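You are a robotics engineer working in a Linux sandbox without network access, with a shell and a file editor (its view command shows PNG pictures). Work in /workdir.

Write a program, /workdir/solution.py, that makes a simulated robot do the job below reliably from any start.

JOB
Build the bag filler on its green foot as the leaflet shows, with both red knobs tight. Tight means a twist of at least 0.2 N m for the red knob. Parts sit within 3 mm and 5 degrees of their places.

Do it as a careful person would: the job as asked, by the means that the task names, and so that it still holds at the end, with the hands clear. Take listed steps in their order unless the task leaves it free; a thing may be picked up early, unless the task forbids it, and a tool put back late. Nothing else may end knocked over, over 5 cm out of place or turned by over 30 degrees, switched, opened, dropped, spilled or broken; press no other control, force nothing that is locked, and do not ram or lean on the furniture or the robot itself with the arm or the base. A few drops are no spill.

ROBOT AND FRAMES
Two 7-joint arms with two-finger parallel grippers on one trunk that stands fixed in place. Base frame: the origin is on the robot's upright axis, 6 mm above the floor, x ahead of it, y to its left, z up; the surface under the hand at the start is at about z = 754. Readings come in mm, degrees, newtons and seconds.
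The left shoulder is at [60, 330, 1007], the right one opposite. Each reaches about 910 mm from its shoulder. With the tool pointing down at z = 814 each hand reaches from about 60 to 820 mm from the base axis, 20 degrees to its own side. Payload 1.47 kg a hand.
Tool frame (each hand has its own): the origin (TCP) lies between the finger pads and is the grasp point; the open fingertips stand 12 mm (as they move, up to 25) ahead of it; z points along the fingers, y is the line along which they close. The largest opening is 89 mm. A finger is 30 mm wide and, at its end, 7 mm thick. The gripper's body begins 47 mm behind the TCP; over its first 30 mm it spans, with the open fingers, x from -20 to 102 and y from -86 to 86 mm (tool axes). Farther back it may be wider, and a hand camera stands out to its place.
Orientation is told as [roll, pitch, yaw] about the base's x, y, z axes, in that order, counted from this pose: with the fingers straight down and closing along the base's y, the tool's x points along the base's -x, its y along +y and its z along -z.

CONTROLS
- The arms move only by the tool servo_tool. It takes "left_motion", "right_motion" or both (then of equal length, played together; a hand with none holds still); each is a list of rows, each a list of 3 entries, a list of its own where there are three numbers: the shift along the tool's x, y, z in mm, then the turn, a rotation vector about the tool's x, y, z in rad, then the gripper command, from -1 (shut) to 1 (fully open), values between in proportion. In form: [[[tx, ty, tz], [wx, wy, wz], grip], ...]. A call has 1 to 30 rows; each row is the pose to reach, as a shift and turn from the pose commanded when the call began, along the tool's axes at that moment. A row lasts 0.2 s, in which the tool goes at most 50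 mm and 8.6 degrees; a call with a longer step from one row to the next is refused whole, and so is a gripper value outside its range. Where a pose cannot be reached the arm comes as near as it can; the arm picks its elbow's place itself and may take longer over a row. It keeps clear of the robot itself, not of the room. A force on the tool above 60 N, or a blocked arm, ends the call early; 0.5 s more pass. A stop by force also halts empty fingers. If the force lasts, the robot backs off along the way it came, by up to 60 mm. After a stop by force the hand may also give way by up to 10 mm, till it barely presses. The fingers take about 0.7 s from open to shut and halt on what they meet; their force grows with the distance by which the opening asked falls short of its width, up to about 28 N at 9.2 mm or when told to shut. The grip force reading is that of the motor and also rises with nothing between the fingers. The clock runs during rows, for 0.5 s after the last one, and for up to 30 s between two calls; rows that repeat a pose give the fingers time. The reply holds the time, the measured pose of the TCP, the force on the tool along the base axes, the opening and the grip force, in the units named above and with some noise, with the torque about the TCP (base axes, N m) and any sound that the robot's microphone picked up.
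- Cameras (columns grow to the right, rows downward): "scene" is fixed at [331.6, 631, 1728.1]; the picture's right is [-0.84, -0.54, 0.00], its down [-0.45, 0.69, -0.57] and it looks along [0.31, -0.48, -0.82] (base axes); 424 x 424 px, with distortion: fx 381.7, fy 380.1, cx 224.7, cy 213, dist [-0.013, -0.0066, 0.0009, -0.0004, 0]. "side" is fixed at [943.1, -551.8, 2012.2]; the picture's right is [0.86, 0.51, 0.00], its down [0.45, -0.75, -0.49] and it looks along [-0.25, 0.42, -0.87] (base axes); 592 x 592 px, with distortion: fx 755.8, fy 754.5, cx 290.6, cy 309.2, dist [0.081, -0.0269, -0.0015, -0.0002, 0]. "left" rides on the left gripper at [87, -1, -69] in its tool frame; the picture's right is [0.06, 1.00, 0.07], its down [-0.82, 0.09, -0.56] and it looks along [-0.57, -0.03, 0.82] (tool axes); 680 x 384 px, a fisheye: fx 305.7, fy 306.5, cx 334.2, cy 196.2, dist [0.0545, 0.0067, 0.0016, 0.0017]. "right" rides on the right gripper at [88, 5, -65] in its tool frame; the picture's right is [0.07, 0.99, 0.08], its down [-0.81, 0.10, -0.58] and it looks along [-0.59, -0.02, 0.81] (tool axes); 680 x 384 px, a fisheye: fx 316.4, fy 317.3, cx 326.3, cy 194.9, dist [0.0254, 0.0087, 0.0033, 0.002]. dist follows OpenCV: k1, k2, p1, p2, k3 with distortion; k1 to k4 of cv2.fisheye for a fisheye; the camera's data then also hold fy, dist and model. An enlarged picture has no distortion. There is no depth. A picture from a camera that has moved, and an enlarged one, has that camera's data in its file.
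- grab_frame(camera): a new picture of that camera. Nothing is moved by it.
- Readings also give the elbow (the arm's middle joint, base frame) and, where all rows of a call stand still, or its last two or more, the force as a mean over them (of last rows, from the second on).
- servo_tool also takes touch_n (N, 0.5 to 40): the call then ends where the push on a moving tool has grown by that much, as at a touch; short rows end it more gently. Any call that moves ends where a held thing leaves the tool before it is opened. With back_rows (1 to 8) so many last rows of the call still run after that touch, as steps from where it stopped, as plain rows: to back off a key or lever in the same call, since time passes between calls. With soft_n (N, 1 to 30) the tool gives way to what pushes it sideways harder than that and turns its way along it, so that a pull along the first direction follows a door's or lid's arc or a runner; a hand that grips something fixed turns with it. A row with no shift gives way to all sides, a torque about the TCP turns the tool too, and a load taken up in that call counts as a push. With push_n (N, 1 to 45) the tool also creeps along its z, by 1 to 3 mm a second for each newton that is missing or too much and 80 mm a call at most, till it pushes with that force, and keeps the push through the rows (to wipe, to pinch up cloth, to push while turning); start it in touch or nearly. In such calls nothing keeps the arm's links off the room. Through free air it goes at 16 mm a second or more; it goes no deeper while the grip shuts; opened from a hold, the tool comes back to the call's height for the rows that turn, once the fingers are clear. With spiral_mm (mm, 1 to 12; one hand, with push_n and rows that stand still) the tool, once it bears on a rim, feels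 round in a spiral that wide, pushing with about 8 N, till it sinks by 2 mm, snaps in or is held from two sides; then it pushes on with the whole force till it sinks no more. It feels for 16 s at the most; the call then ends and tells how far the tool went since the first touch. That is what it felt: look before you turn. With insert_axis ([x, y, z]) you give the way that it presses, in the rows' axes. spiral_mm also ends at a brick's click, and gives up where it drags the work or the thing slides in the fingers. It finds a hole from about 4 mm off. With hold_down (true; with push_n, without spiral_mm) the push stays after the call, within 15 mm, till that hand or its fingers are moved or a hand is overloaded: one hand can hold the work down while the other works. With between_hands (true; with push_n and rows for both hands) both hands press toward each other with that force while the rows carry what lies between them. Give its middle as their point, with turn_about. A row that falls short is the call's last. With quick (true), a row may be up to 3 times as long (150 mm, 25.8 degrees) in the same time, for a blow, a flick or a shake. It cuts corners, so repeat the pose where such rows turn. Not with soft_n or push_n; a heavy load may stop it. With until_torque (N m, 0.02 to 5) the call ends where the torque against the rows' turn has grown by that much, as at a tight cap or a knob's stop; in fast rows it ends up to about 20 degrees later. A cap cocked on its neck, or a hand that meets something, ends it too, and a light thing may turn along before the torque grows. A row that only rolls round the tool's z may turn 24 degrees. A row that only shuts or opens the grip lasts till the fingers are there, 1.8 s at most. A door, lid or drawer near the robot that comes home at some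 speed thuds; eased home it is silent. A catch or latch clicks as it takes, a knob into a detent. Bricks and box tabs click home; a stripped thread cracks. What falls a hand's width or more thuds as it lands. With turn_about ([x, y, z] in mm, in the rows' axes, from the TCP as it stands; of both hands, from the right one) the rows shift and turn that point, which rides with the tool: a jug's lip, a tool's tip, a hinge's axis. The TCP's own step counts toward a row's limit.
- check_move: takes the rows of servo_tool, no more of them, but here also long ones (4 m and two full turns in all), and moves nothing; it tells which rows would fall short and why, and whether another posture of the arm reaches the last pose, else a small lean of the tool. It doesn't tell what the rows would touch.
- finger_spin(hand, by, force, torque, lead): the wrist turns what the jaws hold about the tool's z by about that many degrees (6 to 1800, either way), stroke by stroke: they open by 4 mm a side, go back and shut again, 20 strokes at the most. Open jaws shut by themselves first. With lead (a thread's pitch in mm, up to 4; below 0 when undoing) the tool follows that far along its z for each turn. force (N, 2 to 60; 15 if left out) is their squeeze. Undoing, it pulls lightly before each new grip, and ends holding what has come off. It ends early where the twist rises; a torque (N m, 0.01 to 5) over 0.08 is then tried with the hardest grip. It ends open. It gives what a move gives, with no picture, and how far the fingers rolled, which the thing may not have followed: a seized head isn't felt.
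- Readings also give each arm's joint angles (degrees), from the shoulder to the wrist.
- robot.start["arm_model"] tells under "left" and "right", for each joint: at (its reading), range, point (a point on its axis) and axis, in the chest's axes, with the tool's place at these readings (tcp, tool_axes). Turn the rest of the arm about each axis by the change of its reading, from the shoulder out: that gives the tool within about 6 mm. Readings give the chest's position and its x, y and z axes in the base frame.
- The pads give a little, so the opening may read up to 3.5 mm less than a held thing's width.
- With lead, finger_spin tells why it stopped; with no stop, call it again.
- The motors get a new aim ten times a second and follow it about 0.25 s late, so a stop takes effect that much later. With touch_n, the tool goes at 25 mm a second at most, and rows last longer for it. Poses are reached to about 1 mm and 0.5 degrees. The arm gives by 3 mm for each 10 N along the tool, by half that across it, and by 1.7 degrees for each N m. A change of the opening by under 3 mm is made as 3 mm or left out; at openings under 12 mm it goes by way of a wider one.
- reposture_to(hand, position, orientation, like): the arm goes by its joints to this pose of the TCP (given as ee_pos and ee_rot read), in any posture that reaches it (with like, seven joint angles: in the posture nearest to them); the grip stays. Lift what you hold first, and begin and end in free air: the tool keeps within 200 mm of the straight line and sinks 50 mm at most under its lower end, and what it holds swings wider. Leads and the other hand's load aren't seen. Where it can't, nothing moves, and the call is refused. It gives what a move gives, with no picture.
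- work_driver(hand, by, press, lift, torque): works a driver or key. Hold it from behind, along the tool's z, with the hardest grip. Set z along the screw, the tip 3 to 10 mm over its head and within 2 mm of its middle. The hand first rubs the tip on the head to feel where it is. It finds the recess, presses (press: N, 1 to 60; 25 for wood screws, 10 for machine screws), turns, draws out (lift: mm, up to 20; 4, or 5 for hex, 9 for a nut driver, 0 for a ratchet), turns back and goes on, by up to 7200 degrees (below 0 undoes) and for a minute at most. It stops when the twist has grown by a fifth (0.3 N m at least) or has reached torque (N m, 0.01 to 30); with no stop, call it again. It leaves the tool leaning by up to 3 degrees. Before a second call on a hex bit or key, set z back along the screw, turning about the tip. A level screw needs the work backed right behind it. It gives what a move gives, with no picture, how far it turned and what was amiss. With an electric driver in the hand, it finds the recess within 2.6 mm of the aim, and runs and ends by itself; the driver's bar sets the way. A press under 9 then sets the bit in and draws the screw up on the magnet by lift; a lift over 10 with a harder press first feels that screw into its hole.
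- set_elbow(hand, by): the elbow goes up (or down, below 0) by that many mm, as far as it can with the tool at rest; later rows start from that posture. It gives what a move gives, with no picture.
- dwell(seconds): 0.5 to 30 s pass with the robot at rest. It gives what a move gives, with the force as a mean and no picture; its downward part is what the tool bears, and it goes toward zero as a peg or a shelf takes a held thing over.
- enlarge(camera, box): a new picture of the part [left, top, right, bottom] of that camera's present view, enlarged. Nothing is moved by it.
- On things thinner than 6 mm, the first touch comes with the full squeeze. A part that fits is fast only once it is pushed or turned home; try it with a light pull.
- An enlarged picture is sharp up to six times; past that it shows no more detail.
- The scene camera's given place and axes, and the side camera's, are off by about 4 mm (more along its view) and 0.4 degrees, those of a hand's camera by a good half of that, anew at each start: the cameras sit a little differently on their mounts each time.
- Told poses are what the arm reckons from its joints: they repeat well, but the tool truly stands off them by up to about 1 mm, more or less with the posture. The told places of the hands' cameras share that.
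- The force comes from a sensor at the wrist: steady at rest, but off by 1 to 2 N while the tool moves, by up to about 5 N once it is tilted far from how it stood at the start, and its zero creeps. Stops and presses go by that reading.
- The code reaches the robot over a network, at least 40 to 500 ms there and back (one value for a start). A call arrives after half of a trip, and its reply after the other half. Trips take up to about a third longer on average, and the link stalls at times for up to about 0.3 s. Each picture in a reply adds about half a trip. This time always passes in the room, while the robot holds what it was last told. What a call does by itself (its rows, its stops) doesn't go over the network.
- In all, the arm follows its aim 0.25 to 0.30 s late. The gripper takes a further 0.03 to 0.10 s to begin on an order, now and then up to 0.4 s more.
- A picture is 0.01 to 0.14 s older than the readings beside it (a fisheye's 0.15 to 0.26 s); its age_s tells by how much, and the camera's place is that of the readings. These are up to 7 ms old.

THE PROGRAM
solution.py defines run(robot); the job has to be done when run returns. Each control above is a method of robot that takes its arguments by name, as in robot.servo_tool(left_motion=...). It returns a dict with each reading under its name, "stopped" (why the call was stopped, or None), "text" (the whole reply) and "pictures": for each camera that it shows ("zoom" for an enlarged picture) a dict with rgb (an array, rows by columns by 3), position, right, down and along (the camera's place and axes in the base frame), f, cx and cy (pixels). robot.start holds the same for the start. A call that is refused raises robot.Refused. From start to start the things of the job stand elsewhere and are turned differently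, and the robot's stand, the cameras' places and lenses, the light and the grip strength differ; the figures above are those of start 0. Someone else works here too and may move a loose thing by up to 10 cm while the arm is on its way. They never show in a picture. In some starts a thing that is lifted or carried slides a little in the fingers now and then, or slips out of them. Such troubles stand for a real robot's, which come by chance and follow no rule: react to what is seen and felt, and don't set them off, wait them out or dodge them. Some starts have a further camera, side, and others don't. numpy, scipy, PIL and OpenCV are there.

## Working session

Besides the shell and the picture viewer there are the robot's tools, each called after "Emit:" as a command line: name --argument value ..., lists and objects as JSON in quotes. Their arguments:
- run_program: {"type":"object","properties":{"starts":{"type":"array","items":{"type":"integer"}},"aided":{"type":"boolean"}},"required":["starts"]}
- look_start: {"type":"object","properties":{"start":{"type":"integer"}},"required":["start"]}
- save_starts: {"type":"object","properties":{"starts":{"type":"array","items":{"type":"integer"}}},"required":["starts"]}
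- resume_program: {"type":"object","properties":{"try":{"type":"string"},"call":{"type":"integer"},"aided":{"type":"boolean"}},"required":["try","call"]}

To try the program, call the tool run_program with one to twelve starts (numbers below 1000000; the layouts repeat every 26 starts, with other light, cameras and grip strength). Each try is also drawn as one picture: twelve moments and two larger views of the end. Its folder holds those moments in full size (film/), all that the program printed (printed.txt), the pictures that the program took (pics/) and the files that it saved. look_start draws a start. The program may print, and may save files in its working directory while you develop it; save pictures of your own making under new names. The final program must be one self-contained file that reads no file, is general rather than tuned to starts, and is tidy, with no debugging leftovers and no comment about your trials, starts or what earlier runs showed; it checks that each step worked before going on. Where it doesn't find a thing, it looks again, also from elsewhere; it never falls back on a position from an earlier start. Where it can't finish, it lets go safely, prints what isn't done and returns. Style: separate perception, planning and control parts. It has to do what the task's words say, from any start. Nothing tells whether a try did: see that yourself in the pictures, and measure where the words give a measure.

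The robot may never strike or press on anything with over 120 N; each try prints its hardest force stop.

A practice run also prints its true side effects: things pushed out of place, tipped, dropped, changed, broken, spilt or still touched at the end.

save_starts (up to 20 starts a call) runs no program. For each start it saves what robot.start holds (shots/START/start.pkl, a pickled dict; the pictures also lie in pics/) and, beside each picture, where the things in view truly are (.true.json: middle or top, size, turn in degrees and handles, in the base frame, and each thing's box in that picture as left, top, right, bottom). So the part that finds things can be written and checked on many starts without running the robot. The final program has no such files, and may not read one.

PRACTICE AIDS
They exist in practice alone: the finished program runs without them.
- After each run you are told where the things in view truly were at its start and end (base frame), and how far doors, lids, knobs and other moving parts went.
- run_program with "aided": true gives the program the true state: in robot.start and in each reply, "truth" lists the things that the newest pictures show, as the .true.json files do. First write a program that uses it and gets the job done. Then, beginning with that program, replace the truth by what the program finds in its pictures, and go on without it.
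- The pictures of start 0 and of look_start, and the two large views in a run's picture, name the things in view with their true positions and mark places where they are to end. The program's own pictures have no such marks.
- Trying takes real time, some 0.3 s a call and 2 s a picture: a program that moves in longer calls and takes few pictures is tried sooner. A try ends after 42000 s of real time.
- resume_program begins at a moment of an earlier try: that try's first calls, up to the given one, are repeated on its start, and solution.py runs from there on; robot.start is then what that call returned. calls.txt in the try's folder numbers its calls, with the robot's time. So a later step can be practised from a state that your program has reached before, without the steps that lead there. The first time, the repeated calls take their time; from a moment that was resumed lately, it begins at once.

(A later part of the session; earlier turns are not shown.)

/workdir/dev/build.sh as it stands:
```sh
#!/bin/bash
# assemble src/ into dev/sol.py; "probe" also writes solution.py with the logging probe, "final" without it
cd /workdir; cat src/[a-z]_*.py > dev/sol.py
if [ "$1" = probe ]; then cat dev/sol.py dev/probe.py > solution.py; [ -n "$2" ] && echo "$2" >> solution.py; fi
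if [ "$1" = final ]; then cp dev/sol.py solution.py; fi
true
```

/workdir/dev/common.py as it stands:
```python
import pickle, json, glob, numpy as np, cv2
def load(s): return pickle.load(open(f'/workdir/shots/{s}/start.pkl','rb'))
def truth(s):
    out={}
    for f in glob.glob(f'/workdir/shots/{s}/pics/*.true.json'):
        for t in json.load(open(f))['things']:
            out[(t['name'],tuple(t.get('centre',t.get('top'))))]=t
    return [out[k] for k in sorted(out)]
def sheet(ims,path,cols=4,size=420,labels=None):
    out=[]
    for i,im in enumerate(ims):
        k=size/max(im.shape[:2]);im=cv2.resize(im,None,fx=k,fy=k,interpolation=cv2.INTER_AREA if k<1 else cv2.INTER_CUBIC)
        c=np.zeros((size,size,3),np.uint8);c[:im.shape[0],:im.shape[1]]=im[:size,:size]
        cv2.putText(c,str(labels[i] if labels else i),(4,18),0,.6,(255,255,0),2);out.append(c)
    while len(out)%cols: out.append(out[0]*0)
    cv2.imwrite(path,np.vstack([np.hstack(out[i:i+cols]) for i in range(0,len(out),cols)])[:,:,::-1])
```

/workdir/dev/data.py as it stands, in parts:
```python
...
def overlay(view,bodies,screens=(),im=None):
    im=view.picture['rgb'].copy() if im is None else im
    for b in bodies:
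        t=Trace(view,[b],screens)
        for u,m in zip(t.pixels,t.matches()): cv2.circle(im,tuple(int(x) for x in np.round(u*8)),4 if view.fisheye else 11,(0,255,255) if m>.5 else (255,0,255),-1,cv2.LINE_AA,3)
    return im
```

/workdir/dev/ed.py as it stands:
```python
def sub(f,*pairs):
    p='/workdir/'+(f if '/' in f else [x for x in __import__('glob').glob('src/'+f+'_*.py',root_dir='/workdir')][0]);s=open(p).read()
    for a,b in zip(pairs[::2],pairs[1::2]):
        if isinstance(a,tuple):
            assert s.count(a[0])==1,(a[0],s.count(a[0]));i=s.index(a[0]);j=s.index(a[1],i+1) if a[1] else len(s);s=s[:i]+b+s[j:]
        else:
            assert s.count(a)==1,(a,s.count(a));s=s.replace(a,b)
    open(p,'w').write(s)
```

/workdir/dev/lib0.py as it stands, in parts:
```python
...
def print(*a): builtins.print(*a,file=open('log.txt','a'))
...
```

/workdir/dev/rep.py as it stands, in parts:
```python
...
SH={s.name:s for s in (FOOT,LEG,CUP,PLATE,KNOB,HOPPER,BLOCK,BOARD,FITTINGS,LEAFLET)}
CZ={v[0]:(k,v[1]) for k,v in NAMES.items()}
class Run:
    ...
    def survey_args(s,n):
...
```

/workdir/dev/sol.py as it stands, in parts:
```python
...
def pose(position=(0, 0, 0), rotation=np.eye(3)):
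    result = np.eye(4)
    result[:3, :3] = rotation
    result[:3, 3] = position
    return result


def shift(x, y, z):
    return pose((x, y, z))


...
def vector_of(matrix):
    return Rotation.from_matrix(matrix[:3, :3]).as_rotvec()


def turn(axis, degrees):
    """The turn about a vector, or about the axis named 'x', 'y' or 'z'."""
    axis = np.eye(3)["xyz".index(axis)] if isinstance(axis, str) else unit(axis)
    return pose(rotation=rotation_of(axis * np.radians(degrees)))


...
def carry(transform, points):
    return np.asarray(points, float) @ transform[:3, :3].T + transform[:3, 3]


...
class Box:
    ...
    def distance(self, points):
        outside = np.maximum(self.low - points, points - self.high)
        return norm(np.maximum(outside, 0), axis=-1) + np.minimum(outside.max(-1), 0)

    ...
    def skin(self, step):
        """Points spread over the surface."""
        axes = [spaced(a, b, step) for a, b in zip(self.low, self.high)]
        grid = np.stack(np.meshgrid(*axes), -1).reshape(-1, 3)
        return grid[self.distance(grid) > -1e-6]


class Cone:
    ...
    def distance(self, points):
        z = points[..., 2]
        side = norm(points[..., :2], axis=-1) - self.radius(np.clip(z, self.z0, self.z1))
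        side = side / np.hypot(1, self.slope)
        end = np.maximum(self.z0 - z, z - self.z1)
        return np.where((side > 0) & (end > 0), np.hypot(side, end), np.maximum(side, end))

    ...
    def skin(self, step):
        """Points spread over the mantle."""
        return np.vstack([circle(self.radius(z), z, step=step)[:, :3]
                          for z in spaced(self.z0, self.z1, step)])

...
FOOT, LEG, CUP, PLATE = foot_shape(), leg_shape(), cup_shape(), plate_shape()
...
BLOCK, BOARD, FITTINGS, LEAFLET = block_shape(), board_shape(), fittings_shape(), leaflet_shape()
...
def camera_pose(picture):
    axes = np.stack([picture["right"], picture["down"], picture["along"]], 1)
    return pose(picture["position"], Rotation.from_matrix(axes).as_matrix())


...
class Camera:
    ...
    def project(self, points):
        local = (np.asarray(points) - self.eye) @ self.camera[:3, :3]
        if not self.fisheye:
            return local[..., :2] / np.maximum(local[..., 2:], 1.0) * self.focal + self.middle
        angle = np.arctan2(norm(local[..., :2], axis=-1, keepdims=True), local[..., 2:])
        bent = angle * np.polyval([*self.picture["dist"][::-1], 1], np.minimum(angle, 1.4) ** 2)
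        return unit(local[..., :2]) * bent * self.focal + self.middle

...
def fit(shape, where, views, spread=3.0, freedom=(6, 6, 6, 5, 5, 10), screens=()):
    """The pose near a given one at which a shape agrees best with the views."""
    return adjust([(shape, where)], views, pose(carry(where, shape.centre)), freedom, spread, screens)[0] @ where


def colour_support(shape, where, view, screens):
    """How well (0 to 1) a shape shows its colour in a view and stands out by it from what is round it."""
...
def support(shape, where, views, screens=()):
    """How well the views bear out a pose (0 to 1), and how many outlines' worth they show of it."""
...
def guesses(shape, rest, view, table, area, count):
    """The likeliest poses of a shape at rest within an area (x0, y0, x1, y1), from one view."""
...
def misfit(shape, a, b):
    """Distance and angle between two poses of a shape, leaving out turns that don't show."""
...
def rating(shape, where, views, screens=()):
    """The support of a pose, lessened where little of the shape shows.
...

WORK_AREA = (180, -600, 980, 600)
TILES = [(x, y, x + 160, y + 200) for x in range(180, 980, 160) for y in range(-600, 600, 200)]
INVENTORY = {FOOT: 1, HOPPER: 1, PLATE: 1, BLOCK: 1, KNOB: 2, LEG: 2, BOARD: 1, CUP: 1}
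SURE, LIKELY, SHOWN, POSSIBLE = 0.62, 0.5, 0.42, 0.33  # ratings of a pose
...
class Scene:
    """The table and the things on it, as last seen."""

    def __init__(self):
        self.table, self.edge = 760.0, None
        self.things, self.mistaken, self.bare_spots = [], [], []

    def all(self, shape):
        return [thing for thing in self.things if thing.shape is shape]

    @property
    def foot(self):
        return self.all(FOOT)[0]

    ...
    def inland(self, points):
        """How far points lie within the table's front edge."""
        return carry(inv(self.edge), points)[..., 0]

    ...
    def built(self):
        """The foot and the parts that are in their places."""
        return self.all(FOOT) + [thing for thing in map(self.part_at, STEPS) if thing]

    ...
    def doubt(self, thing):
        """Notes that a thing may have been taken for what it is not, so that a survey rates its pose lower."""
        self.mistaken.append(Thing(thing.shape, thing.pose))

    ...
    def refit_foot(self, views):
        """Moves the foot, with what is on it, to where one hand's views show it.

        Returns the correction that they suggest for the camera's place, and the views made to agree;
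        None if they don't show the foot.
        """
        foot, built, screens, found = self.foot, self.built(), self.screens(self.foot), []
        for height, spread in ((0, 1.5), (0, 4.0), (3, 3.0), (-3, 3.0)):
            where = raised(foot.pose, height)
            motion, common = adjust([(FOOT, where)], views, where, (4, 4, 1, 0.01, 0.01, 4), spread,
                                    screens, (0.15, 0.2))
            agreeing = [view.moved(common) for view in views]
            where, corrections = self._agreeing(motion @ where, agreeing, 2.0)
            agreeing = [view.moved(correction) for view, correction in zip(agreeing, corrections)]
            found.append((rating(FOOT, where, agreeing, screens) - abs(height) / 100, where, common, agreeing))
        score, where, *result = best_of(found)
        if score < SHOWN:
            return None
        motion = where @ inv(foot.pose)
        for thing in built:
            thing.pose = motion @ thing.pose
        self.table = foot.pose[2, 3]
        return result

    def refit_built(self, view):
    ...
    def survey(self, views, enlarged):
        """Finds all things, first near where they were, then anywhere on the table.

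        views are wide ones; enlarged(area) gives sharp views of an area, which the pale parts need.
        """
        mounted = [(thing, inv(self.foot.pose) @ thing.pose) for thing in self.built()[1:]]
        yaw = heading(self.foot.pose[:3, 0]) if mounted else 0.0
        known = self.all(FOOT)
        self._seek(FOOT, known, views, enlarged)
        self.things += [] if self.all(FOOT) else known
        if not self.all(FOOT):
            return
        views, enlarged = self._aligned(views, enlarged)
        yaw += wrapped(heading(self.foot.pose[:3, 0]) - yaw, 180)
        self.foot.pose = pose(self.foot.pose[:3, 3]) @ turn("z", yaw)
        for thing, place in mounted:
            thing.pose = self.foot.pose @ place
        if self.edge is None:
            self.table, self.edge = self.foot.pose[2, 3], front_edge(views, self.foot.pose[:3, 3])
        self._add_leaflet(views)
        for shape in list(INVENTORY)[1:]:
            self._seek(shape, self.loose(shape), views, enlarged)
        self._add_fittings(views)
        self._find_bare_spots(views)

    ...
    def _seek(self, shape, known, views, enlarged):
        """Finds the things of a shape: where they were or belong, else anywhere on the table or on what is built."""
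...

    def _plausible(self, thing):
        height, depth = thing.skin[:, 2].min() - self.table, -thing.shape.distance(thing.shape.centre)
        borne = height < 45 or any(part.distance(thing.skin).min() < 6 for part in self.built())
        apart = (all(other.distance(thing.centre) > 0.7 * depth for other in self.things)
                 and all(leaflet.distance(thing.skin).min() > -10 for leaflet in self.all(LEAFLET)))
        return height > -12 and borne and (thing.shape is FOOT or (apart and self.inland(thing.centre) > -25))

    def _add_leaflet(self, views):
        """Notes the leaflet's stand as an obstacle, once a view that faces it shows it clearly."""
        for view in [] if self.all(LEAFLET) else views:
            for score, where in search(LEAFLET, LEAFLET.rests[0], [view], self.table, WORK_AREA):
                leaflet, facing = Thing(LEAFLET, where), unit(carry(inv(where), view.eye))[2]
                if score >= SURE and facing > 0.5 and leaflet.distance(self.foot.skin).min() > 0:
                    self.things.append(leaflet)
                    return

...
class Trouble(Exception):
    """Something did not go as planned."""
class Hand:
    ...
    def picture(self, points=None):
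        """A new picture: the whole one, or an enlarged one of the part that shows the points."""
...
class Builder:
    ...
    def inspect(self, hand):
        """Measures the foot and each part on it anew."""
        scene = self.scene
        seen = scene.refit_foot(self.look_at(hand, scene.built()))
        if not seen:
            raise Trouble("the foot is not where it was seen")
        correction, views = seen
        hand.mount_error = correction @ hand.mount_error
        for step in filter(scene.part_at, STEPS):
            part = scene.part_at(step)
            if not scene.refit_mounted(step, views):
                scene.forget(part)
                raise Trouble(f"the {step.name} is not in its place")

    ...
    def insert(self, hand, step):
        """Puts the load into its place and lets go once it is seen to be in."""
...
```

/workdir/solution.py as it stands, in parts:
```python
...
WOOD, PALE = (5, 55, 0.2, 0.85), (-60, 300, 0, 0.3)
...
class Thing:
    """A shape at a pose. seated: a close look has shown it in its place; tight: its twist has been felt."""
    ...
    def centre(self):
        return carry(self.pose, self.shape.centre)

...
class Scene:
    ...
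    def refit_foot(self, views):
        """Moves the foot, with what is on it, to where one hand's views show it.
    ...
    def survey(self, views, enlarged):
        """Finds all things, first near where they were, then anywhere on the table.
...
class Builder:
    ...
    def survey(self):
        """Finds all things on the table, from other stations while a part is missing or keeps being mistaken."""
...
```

```bash
cd /workdir && cat dev/tr.py; cat dev/survey_only.txt; cat dev/lg; dev/build.sh probe "MOST_TROUBLES=1"
```

```text
# the last pictures before each new survey of an unprobed run
import glob,os,sys,json,cv2,numpy as np
from common import sheet
d='/workdir/runs/%s/pics/'%sys.argv[1];k=int(sys.argv[2])
fs=sorted(glob.glob(d+'*.png'),key=lambda f:int(os.path.basename(f).split('_')[0]))
nm=[os.path.basename(f)[:-4] for f in fs]
idx=[i for i in range(12,len(fs)) if 'zoom' not in nm[i] and 'zoom' in nm[i-1]][:int(sys.argv[3])]
sel=[j for i in idx for j in range(i-k,i)]
sheet([cv2.imread(fs[j])[:,:,::-1].copy() for j in sel],'z.jpg',6,260,[nm[j][:4] for j in sel])
Builder.advance=lambda self: True
Builder.stand_clear=lambda self: None
_seek0=Scene._seek
def _seek1(self,shape,known,views,enlarged):
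    if shape is LEG: [enlarged(t) for t in TILES]
    return _seek0(self,shape,known,views,enlarged)
Scene._seek=_seek1
#!/bin/bash
# lg RUN [from [to]] : steps; with V=1 also the motions
awk -v a=${2:-0} -v b=${3:-99999} '{if($2~/^#/){n=substr($2,2)+0}; if(n>=a&&n<=b)print}' /workdir/runs/$1*/log.txt | ( [ -n "$V" ] && cat || grep -v '    \. ' ) | grep -v '^ *$' | sed -e 's/  */ /g' -e 's/\[ /[/g' -e 's/servo_ //' -e "s/'//g" -e 's/, / /g' | cut -c1-${W:-170}
```

Emit:
run_program --starts '[5229]' --aided true

```text
start 5229: the program ran to its end; ended at 120 s after 60 calls; force stops 0; side effects: none; picture: runs/045_start5229/film.png
truly, at the start (base frame, mm): green filler foot middle [698.0, -44.0, 769.0], turned 124.0 degrees; square leg middle [617.0, 237.0, 827.0], turned 117.0 degrees; square leg middle [645.0, 173.0, 827.0], turned -68.0 degrees; white bag cup middle [750.0, -352.0, 808.0], turned -158.0 degrees; green bridge plate middle [670.0, -287.0, 773.0], turned 76.0 degrees; orange hopper middle [774.0, -258.0, 810.0], turned -6.0 degrees; red knob middle [586.0, 212.0, 781.0], turned 118.0 degrees; red knob middle [588.0, 160.0, 781.0], turned -178.0 degrees; leg block middle [608.0, 195.0, 760.0], turned -66.0 degrees; hopper board middle [725.0, -301.0, 773.0], turned -96.0 degrees
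truly, at the end (base frame, mm): green filler foot middle [698.0, -44.0, 769.0], turned 124.0 degrees; square leg middle [617.0, 237.0, 827.0], turned 117.0 degrees; square leg middle [645.0, 173.0, 827.0], turned -68.0 degrees; white bag cup middle [750.0, -352.0, 808.0], turned -158.0 degrees; green bridge plate middle [670.0, -287.0, 773.0], turned 76.0 degrees; orange hopper middle [774.0, -258.0, 810.0], turned -6.0 degrees; red knob middle [586.0, 212.0, 781.0], turned 118.0 degrees; red knob middle [588.0, 160.0, 781.0], turned -178.0 degrees; amber tab packet middle [521.0, 706.0, 760.0], turned 104.0 degrees
Trouble: not found: foot, hopper, plate, knob, leg, cup
Trouble: not found: foot, hopper, plate, knob, leg, cup
Not done: first leg, second leg, cup, bridge plate, first knob, second knob, hopper
```

```bash
cd /workdir && dev/build.sh final && dev/lg 045 | head -20; cd dev; cat common.py | head -30; cat > /tmp/q.py <<'E'
import sys; sys.path.insert(0,'/workdir/dev')
from rep import *
R=Run('045')
sc,V,enl=R.survey_args(0)
print([v.white for v in V],[v.faintest for v in V])
sheet([v.picture['rgb'] for v in V],'/workdir/dev/z.jpg',2,640)
E
python3 /tmp/q.py
```

```text
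0s #2 > survey
26s #18 =survey[0] pic9 None 5s
44s #26 =survey[1] pic13 None 5s
60s #34 =survey[2] pic17 None 5s
60s #34 TROUBLE not found: foot hopper plate knob leg cup
60s #34 > survey
75s #42 =survey[3] pic21 None 5s
94s #50 =survey[4] pic25 None 4s
109s #58 =survey[5] pic29 None 4s
109s #58 TROUBLE not found: foot hopper plate knob leg cup
120s #60 END
import pickle, json, glob, numpy as np, cv2
def load(s): return pickle.load(open(f'/workdir/shots/{s}/start.pkl','rb'))
def truth(s):
    out={}
    for f in glob.glob(f'/workdir/shots/{s}/pics/*.true.json'):
        for t in json.load(open(f))['things']:
            out[(t['name'],tuple(t.get('centre',t.get('top'))))]=t
    return [out[k] for k in sorted(out)]
def sheet(ims,path,cols=4,size=420,labels=None):
    out=[]
    for i,im in enumerate(ims):
        k=size/max(im.shape[:2]);im=cv2.resize(im,None,fx=k,fy=k,interpolation=cv2.INTER_AREA if k<1 else cv2.INTER_CUBIC)
        c=np.zeros((size,size,3),np.uint8);c[:im.shape[0],:im.shape[1]]=im[:size,:size]
        cv2.putText(c,str(labels[i] if labels else i),(4,18),0,.6,(255,255,0),2);out.append(c)
    while len(out)%cols: out.append(out[0]*0)
    cv2.imwrite(path,np.vstack([np.hstack(out[i:i+cols]) for i in range(0,len(out),cols)])[:,:,::-1])
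[array([0.98, 1.02, 1.  ]), array([1.02, 1.  , 0.98]), array([0.98, 1.02, 1.  ]), array([1.02, 1.  , 0.98])] [4.486792755126953, 3.2549827575683596, 3.999551010131836, 2.8243093490600586]
```

View /workdir/dev/z.jpg

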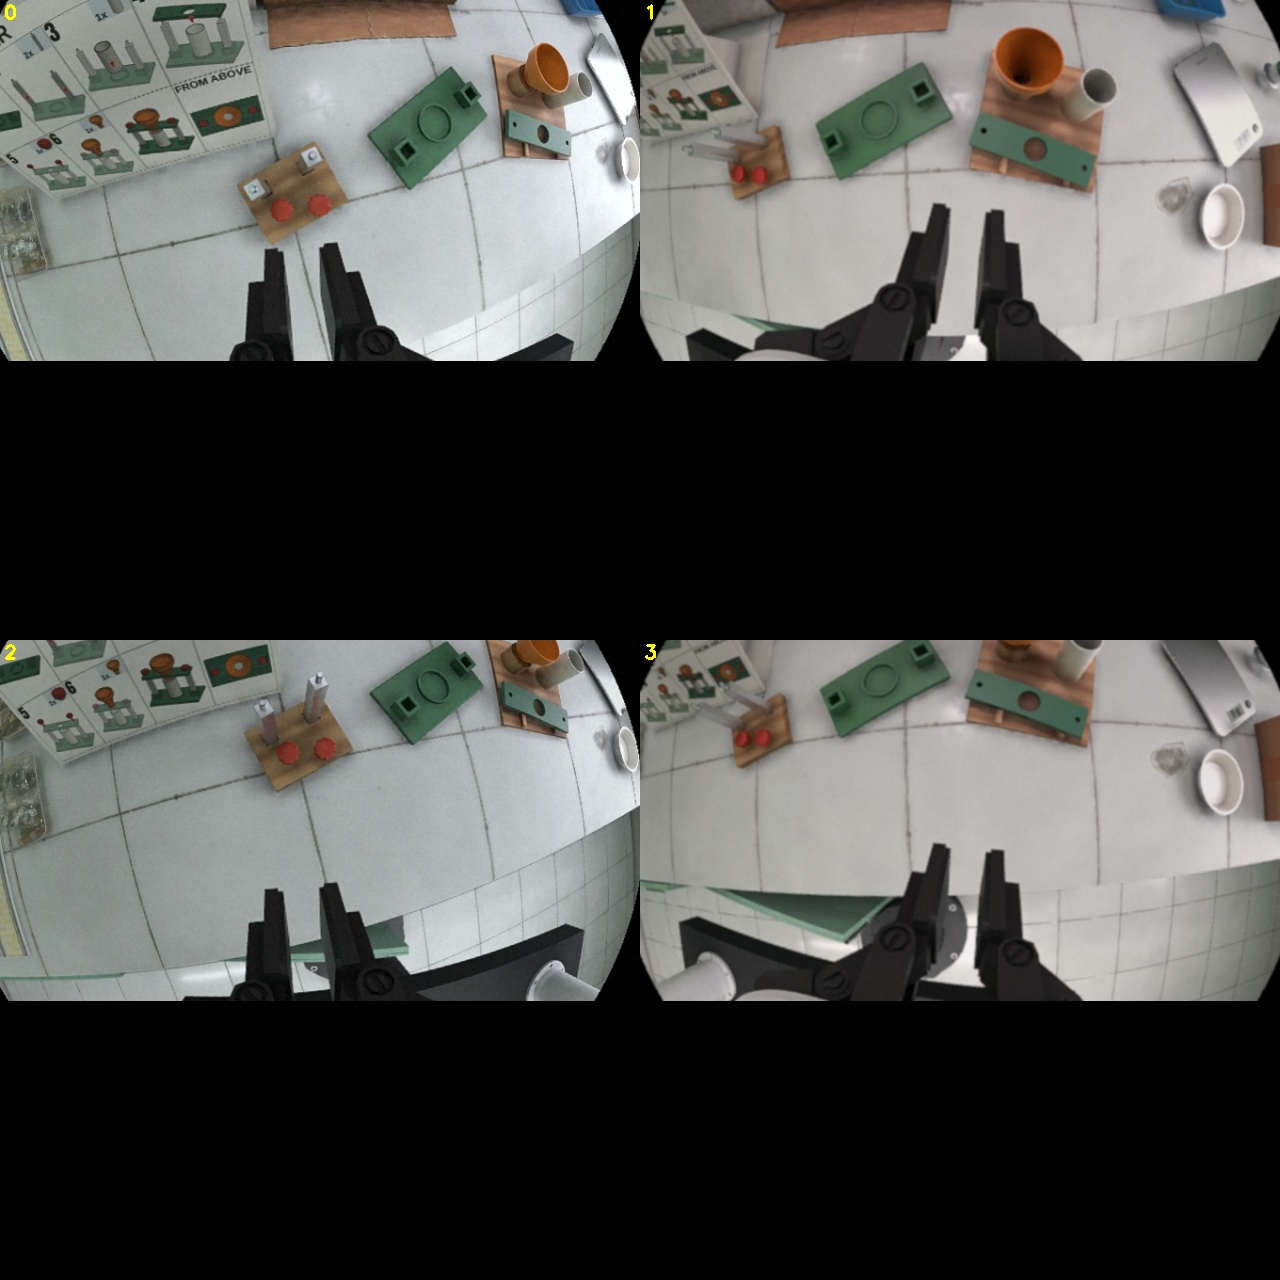

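```bash
cd /workdir/dev; cat > /tmp/q.py <<'E'
import sys; sys.path.insert(0,'/workdir/dev')
from rep import *
R=Run('045')
sc,V,enl=R.survey_args(0)
true=shift(698,-44,769-18.5)@turn('z',124)
for v in V:
    me=inv(v.tool)@v.camera@inv(camera_pose(v.picture))@v.tool
    print('mount err',me[:3,3],np.degrees(vector_of(me)))
    w=fit(FOOT,true,[v],3.0)
    print(' true',support(FOOT,true,[v]),'fit',support(FOOT,w,[v]),misfit(FOOT,w,true),w[:3,3],'col',colour_support(FOOT,w,v,()))
    for g in guesses(FOOT,FOOT.rests[0],v,760,WORK_AREA,4):
        w=fit(FOOT,g,[v],3.0);w2=fit(FOOT,w,V,4.0)
        print('  guess',g[:3,3],'%.2f'%support(FOOT,w,[v])[0],'%.2f'%rating(FOOT,w2,V),w2[:3,3])
w=fit(FOOT,true,V,4.0);print(rating(FOOT,w,V),w[:3,3])
ims=[]
for v in V[:2]:
    w=fit(FOOT,true,[v],3.0);c=v.project(w[:3,3]).astype(int)
    ims.append(overlay(v,[(FOOT,w)])[max(0,c[1]-85):c[1]+85,c[0]-85:c[0]+85])
sheet(ims,'/workdir/dev/z.jpg',2,500)
E
python3 /tmp/q.py
```

```text
mount err [-2.28  1.19  5.08] [ 0.03 -0.   -0.05]
 true (np.float64(0.7469380030868253), 1.0) fit (np.float64(0.8247358103034556), 1.0) (2.643576608899815, 1.1329371748201411) [697.16 -41.75 749.16] col 1.0
  guess [695.1  -32.14 760.  ] 0.80 0.77 [697.87 -43.82 747.06]
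  guess [875.44 309.35 760.  ] 0.24 0.15 [872.29 310.76 767.02]
  guess [788.15 320.86 760.  ] 0.09 0.07 [788.47 322.39 752.41]
  guess [695.1  -32.14 760.  ] 0.25 0.17 [694.97 -31.45 759.04]
mount err [-3.31 -1.85  1.14] [ 0.02  0.   -0.02]
 true (np.float64(0.7620787139399537), 1.0) fit (np.float64(0.7733096054747366), 1.0) (1.5972989911283564, 1.0621416982066483) [697.41 -45.14 749.38] col 1.0
  guess [695.1 -49.4 760. ] 0.77 0.77 [697.87 -43.83 747.06]
  guess [672.08 -67.63 760.  ] 0.20 0.18 [666.39 -67.71 768.53]
  guess [770.88 -26.38 760.  ] 0.15 0.12 [761.89 -24.89 765.2 ]
  guess [886.95 593.28 760.  ] 0.16 0.15 [886.16 602.76 756.81]
mount err [-2.28  1.19  5.08] [ 0.03 -0.   -0.05]
 true (np.float64(0.6942582716485087), 0.9924242424242424) fit (np.float64(0.7853404260238555), 0.9974747474747475) (3.634239639903467, 0.8030582144565102) [697.24 -43.12 747.04] col 1.0
  guess [689.35 -32.14 760.  ] 0.79 0.77 [697.87 -43.82 747.06]
  guess [ 736.35 -275.78  760.  ] 0.29 0.11 [ 731.19 -270.74  756.96]
  guess [852.42 587.52 760.  ] 0.12 0.07 [853.81 589.59 755.93]
  guess [706.61 419.66 760.  ] 0.12 0.09 [712.09 415.41 757.42]
mount err [-3.31 -1.85  1.14] [ 0.02  0.   -0.02]
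 true (np.float64(0.6828125806968132), 0.9538834951456311) fit (np.float64(0.7360171588003871), 0.9564164648910412) (2.314218265475514, 1.345641124587445) [697.75 -44.27 748.19] col 1.0
  guess [689.35 -49.4  760.  ] 0.73 0.77 [697.87 -43.83 747.06]
  guess [666.33 -67.63 760.  ] 0.24 0.14 [669.88 -65.21 758.35]
  guess [ 712.37 -293.05  760.  ] 0.20 0.13 [ 712.03 -295.97  765.14]
  guess [689.35 -55.16 760.  ] 0.26 0.17 [689.26 -56.89 764.01]
0.771523119671816 [697.87 -43.82 747.06]
```

View /workdir/dev/z.jpg

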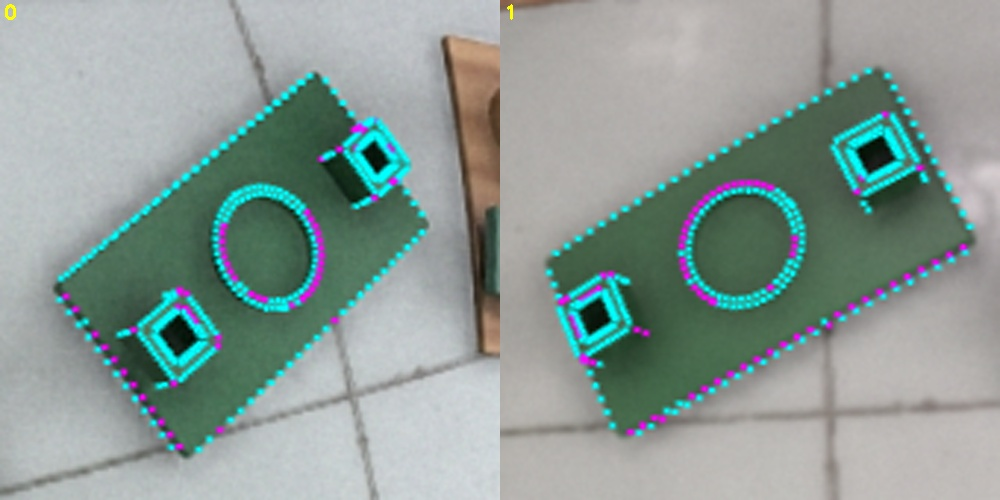

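```bash
cd /workdir/dev; ls ../runs/044_start5229/pics | grep png | head -70 | tr '\n' ' '; python3 tr.py 044_start5229 3 4
```

```text
000_left.png 000_right.png 000_scene.png 000_side.png 001_left.png 002_right.png 006_left.png 007_zoom.png 012_right.png 013_zoom.png 015_left.png 016_right.png 020_left.png 021_right.png 025_left.png 026_right.png 030_left.png 031_right.png 032_zoom.png 034_zoom.png 035_zoom.png 036_zoom.png 037_zoom.png 038_zoom.png 039_zoom.png 041_zoom.png 042_zoom.png 043_zoom.png 044_zoom.png 046_zoom.png 047_zoom.png 048_zoom.png 049_zoom.png 051_zoom.png 052_zoom.png 053_zoom.png 054_zoom.png 056_zoom.png 057_zoom.png 058_zoom.png 059_zoom.png 061_zoom.png 062_zoom.png 063_zoom.png 067_zoom.png 068_zoom.png 072_zoom.png 073_zoom.png 077_zoom.png 078_zoom.png 079_zoom.png 081_zoom.png 085_zoom.png 086_zoom.png 090_zoom.png 091_zoom.png 092_zoom.png 094_zoom.png 095_zoom.png 096_zoom.png 1000_zoom.png 1001_zoom.png 1002_zoom.png 1003_zoom.png 1004_zoom.png 1005_zoom.png 1006_zoom.png 1007_zoom.png 1008_zoom.png 1009_zoom.png 
```

View /workdir/dev/z.jpg

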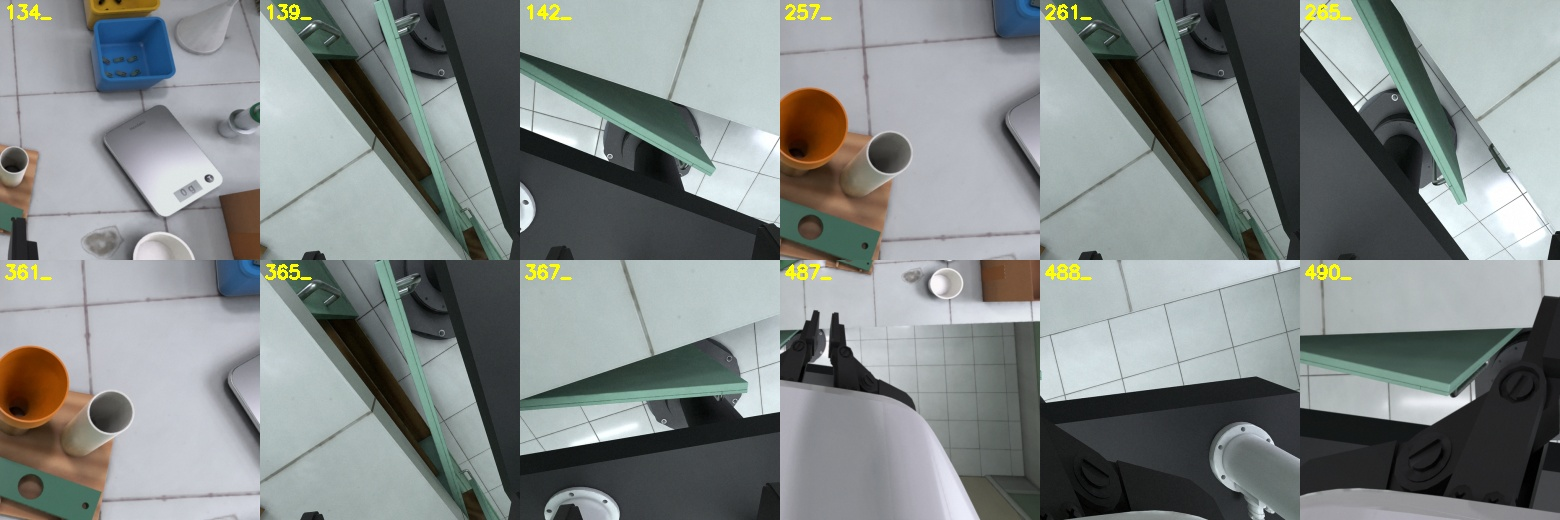

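```bash
cd /workdir/dev && python3 - <<'E'
from ed import sub
sub('d','''WORK_AREA = (180, -600, 980, 600)
''','''USUAL_TABLE = 755.0  # about how high the table is
WORK_AREA = (180, -600, 980, 600)
''',
'''    """The table and the things on it, as last seen."""

    def __init__(self):
        self.table, self.edge = 760.0, None
''','''    """The table and the things on it, as last seen. anchored: a close look has borne out the foot."""

    def __init__(self):
        self.table, self.edge, self.anchored = USUAL_TABLE, None, False
''',
'''        if score < SHOWN:
            return None
        motion = where @ inv(foot.pose)
''','''        if score < SHOWN:
            if not self.anchored:
                self.doubt(foot)
            return None
        motion = where @ inv(foot.pose)
''',
'''        self.table = foot.pose[2, 3]
        return result
''','''        self.table, self.anchored = foot.pose[2, 3], True
        return result
''',
'''        known = self.all(FOOT)
        self._seek(FOOT, known, views, enlarged)
        self.things += [] if self.all(FOOT) else known
        if not self.all(FOOT):
            return
''','''        known, self.table = self.all(FOOT), self.table if self.anchored else USUAL_TABLE
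        self._seek(FOOT, known, views, enlarged)
        self.things += known if self.anchored and not self.all(FOOT) else []
        if not self.all(FOOT):
            return
''',
'''        if self.edge is None:
''','''        if not self.anchored:
''',
('''    def _plausible(self, thing):''','''    def _add_leaflet'''),
'''    def _plausible(self, thing):
        height, depth = thing.skin[:, 2].min() - self.table, -thing.shape.distance(thing.shape.centre)
        if thing.shape is FOOT:
            return abs(height) < 35
        borne = height < 45 or any(part.distance(thing.skin).min() < 6 for part in self.built())
        apart = (all(other.distance(thing.centre) > 0.7 * depth for other in self.things)
                 and all(leaflet.distance(thing.skin).min() > -10 for leaflet in self.all(LEAFLET)))
        return height > -12 and borne and apart and self.inland(thing.centre) > -25

''')
sub('f','''        if not seen:
            raise Trouble("the foot is not where it was seen")
''','''        if not seen:
            self.false_finds += 1
            raise Trouble("the foot is not where it was seen")
''')
E
./build.sh; cat > /tmp/q.py <<'E'
# how far under the table estimate do true finds lie in recorded surveys?
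import sys; sys.path.insert(0,'/workdir/dev')
from rep import *
import collections
H=collections.defaultdict(list);Z=[]
for d in sorted(glob.glob('/workdir/runs/0[2-4]*')):
    if not os.path.exists(d+'/rec.pkl'): continue
    try: rec,meta=pickle.load(open(d+'/rec.pkl','rb'))
    except Exception: continue
    for n,e in enumerate(rec):
        if e['f']!='survey' or 'after' not in e: continue
        f=[p for nm,p,_ in e['after'] if nm=='foot']
        if not f: continue
        t=rec[n+1]['table'] if n+1<len(rec) else f[0][2,3]
        for nm,p,_ in e['after']: H[nm].append(carry(p,SH[nm].skin)[:,2].min()-t)
        if n==0:
            T=[x['centre'][2]-18.5 for m in meta.values() for x in m['truth'] if x['name']=='green filler foot']
            if T: Z.append((T[0],round(f[0][2,3]-T[0],1)))
for k,v in H.items(): print(k,len(v),np.sort(v)[:5])
print(sorted(Z)[:3],sorted(Z)[-3:],sorted(z for _,z in Z)[:6],sorted(z for _,z in Z)[-6:])
E
python3 /tmp/q.py | sed 's/np.float64//g'
```

```text
foot 246 [-2.28 -2.1  -1.98 -1.98 -1.97]
hopper 239 [-5.91 -5.32 -5.07 -4.73 -4.03]
plate 246 [-2.66 -2.42 -2.19 -1.83 -1.43]
leg block 246 [-4.2  -4.2  -3.93 -3.93 -3.73]
knob 486 [-11.78 -11.14 -11.03 -10.61 -10.58]
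leg 492 [-9.45 -7.03 -3.45 -3.08 -1.76]
hopper board 246 [-4.72 -3.11 -2.8  -2.57 -2.49]
cup 246 [-4.31 -2.63 -2.58 -2.44 -2.41]
board's fittings 246 [3.61 5.24 5.51 5.58 5.81]
leaflet 176 [-49.12 -47.65 -47.17 -46.89 -46.69]
[(750.5, (-2.0)), (750.5, (0.5)), (752.5, (-0.6))] [(768.5, (0.4)), (768.5, (0.5)), (769.5, (-1.0))] [(-2.0), (-1.8), (-1.8), (-1.7), (-1.5), (-1.5)] [(0.3), (0.4), (0.4), (0.5), (0.5), (0.7)]
```

```bash
cd /workdir/dev; cat > /tmp/q.py <<'E'
import sys; sys.path.insert(0,'/workdir/dev')
from rep import *
for d in sorted(glob.glob('/workdir/runs/0[2-4]*')):
    if not os.path.exists(d+'/rec.pkl'): continue
    try: rec,meta=pickle.load(open(d+'/rec.pkl','rb'))
    except Exception: continue
    o=[]
    for n,e in enumerate(rec):
        if e['f']!='survey' or 'after' not in e or n+1>=len(rec): continue
        for nm,p,_ in e['after']:
            h=carry(p,SH[nm].skin)[:,2].min()-rec[n+1]['table']
            if h<-6.5 and nm in('knob','leg'):
                c=carry(p,SH[nm].centre);ids=[x[1] for x in e['a'][0][1]]
                T=[norm(c-x['centre']) for i in ids for x in meta[i]['truth'] if x['name']==CZ[SH[nm]][0]]
                o.append(f'{n} {nm} {c.round()} h{h:.0f} off{min(T or [-1]):.0f}')
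    if o: print(d[-13:],len(o),o[:3])
E
python3 /tmp/q.py; cd ..; dev/build.sh probe
```

```text
/021_start140 7 ['9 knob [576. -40. 760.] h-10 off8', '42 knob [576. -40. 759.] h-11 off9', '63 knob [576. -39. 759.] h-11 off9']
/021_start145 2 ['9 leg [506. 369. 773.] h-7 off182', '16 leg [508. 369. 770.] h-9 off183']
/021_start147 1 ['84 knob [453. 220. 765.] h-11 off9']
/021_start148 1 ['80 knob [725.  48. 757.] h-10 off7']
/022_start149 9 ['98 knob [582.  64. 760.] h-9 off7', '120 knob [582.  65. 762.] h-9 off6', '131 knob [582.  65. 762.] h-9 off5']
/023_start145 1 ['86 knob [440.  64. 767.] h-10 off8']
```

Emit:
run_program --starts '[5229]' --aided true

```text
start 5229: the program ran to its end; ended at 878 s after 332 calls; force stops 0; side effects: none; picture: runs/046_start5229/film.png
truly, at the start (base frame, mm): green filler foot middle [698.0, -44.0, 769.0], turned 124.0 degrees; square leg middle [617.0, 237.0, 827.0], turned 117.0 degrees; square leg middle [645.0, 173.0, 827.0], turned -68.0 degrees; white bag cup middle [750.0, -352.0, 808.0], turned -158.0 degrees; green bridge plate middle [670.0, -287.0, 773.0], turned 76.0 degrees; orange hopper middle [774.0, -258.0, 810.0], turned -6.0 degrees; red knob middle [586.0, 212.0, 781.0], turned 118.0 degrees; red knob middle [588.0, 160.0, 781.0], turned -178.0 degrees; leg block middle [608.0, 195.0, 760.0], turned -66.0 degrees; hopper board middle [725.0, -301.0, 773.0], turned -96.0 degrees
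truly, at the end (base frame, mm): green filler foot middle [548.0, 13.0, 769.0], turned 166.0 degrees; square leg middle [470.0, 32.0, 833.0], turned 74.0 degrees; square leg middle [625.0, -6.0, 833.0], turned -105.0 degrees; white bag cup middle [549.0, 14.0, 812.0], turned -97.0 degrees; green bridge plate middle [548.0, 12.0, 892.0], turned 166.0 degrees; orange hopper middle [547.0, 12.0, 911.0], turned 19.0 degrees; red knob middle [470.0, 32.0, 908.0], turned -123.0 degrees; red knob middle [625.0, -6.0, 908.0], turned -124.0 degrees; amber tab packet middle [521.0, 706.0, 760.0], turned 104.0 degrees
truly, parts that move: carton flap turns from 0 (shut) to 80 (open) degrees: -0.1 at the start, -0.1 to -0.1 on the way, -0.1 at the end; kitchen scale tare button slides from 0 (shut) to 2 (open) mm: -0 at the start, -0 to -0 on the way, -0 at the end
Trouble: the foot is not where it was seen
The bag filler is built and both knobs are tight.
```

```bash
cd /workdir; dev/build.sh final; dev/lg 046 | grep -n -B12 -A3 TROUBLE | cut -c1-190; dev/lg 046 | grep -E 'refit_foot|refit_built|twist [0-9]' | awk '{print $3,$4,$5}' | tr '\n' ';'
```

```text
8- leg block@[607.6 195.6 756.9] tilt 0.0 err [-0.4 0.6 -3.1] (0) 
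9- knob@[587.9 161.1 778.5] tilt 1.2 err [-0.1 1.1 -2.5] (0) 
10- knob@[585.1 213.7 779.6] tilt 5.8 err [-0.9 1.7 -1.4] (0) 
11- leg@[645.5 174.3 825.2] tilt 0.3 err [0.5 1.3 -1.8] (0) 
12- leg@[616.6 238.3 825.2] tilt 0.3 err [-0.4 1.3 -1.8] (0) 
13- hopper board@[724.6 -300.6 772.7] tilt 0.0 err [-0.4 0.4 -0.3] (0) 
14- cup@[750.8 -352.6 806.8] tilt 0.2 err [0.8 -0.6 -1.2] (0) 
15-53s #24 > tow_foot 
16-64s #25 > inspect left
17-75s #30 =refit_foot[3] pic15 0.87 cam [0.1 0. 0. ] [-0.5 0.7 -0.9] 1s foot@[697.7 -43.5 769. ] tilt 0.0 err [-0.3 0.5 0. ] (0) moved 2.4 0.2
18-100s #41 > inspect left
19-109s #46 =refit_foot[4] pic18 None 1s foot@[543. -5.3 768.3] tilt 0.0 err [-5. -18.3 -0.7] (0) moved 0.0 0.0
20:109s #46 TROUBLE the foot is not where it was seen
21-109s #46 > survey
22-147s #69 =refit[6] pic30 0.8 1s leg block@[607.5 195.4 757.2] tilt 0.0 err [-0.5 0.4 -2.8] (0) moved 0.1 0.7
23-147s #69 =refit[7] pic30 0.89 2s hopper board@[724.1 -300.2 773.8] tilt 0.0 err [-0.9 0.8 0.8] (0) moved 0.2 0.9
=refit_foot[3] pic15 0.87;=refit_foot[4] pic18 None;=refit_foot[8] pic32 0.79;=refit_built[14] pic37 0.75;=refit_foot[16] pic40 0.82;=refit_built[23] pic45 0.76;=refit_foot[25] pic48 0.88;=refit_built[33] pic53 0.86;=refit_foot[35] pic56 0.79;=refit_built[44] pic61 0.62;=refit_foot[46] pic64 0.74;=refit_built[56] pic69 0.81;twist 0.35 ;=refit_foot[57] pic71 0.74;=refit_built[68] pic76 0.86;twist 0.35 ;=refit_foot[69] pic78 0.72;=refit_built[81] pic83 0.68;=refit_foot[83] pic86 0.73;
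```

```bash
cd /workdir/dev && python3 - <<'E'
from ed import sub
sub('d','''        return height > -12 and borne and apart and self.inland(thing.centre) > -25
''','''        lowest = -12 if thing.shape.colour is PALE else -20  # enlarged views, or only wide ones, gave the height
        return height > lowest and borne and apart and self.inland(thing.centre) > -25
''')
E
./build.sh final; cp ../solution.py final_v7.py; awk 'length>120' ../solution.py | wc -l
cat > /tmp/q.py <<'E'
import sys; sys.path.insert(0,'/workdir/dev')
from rep import *
R=Run('046')
sc,V,enl=R.survey_args(0)
sc.things=[Thing(FOOT,shift(230,60,735)@turn('z',70))];sc.table=735.;sc.edge=shift(50,0,735)
print(sc.refit_foot(V[:1]+V[2:3]),len(sc.mistaken))
sc.survey(V,enl)
print(sc.table,sc.edge[:3,3],[(t.shape.name,t.centre.round().tolist()) for t in sc.things])
E
python3 /tmp/q.py; md5sum ../solution.py
```

```text
0
None 1
748.2673059626828 [344.72 -99.87 748.27] [('foot', [698.0, -44.0, 760.0]), ('leaflet', [716.0, 274.0, 810.0]), ('hopper', [774.0, -257.0, 821.0]), ('plate', [671.0, -287.0, 772.0]), ('leg block', [608.0, 196.0, 757.0]), ('knob', [588.0, 161.0, 780.0]), ('knob', [585.0, 214.0, 781.0]), ('leg', [645.0, 174.0, 824.0]), ('leg', [617.0, 238.0, 824.0]), ('hopper board', [725.0, -301.0, 754.0]), ('cup', [751.0, -353.0, 807.0]), ("board's fittings", [725.0, -301.0, 750.0])]
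b083bf27cef30dd4444cc875b60de8ad  ../solution.py
```

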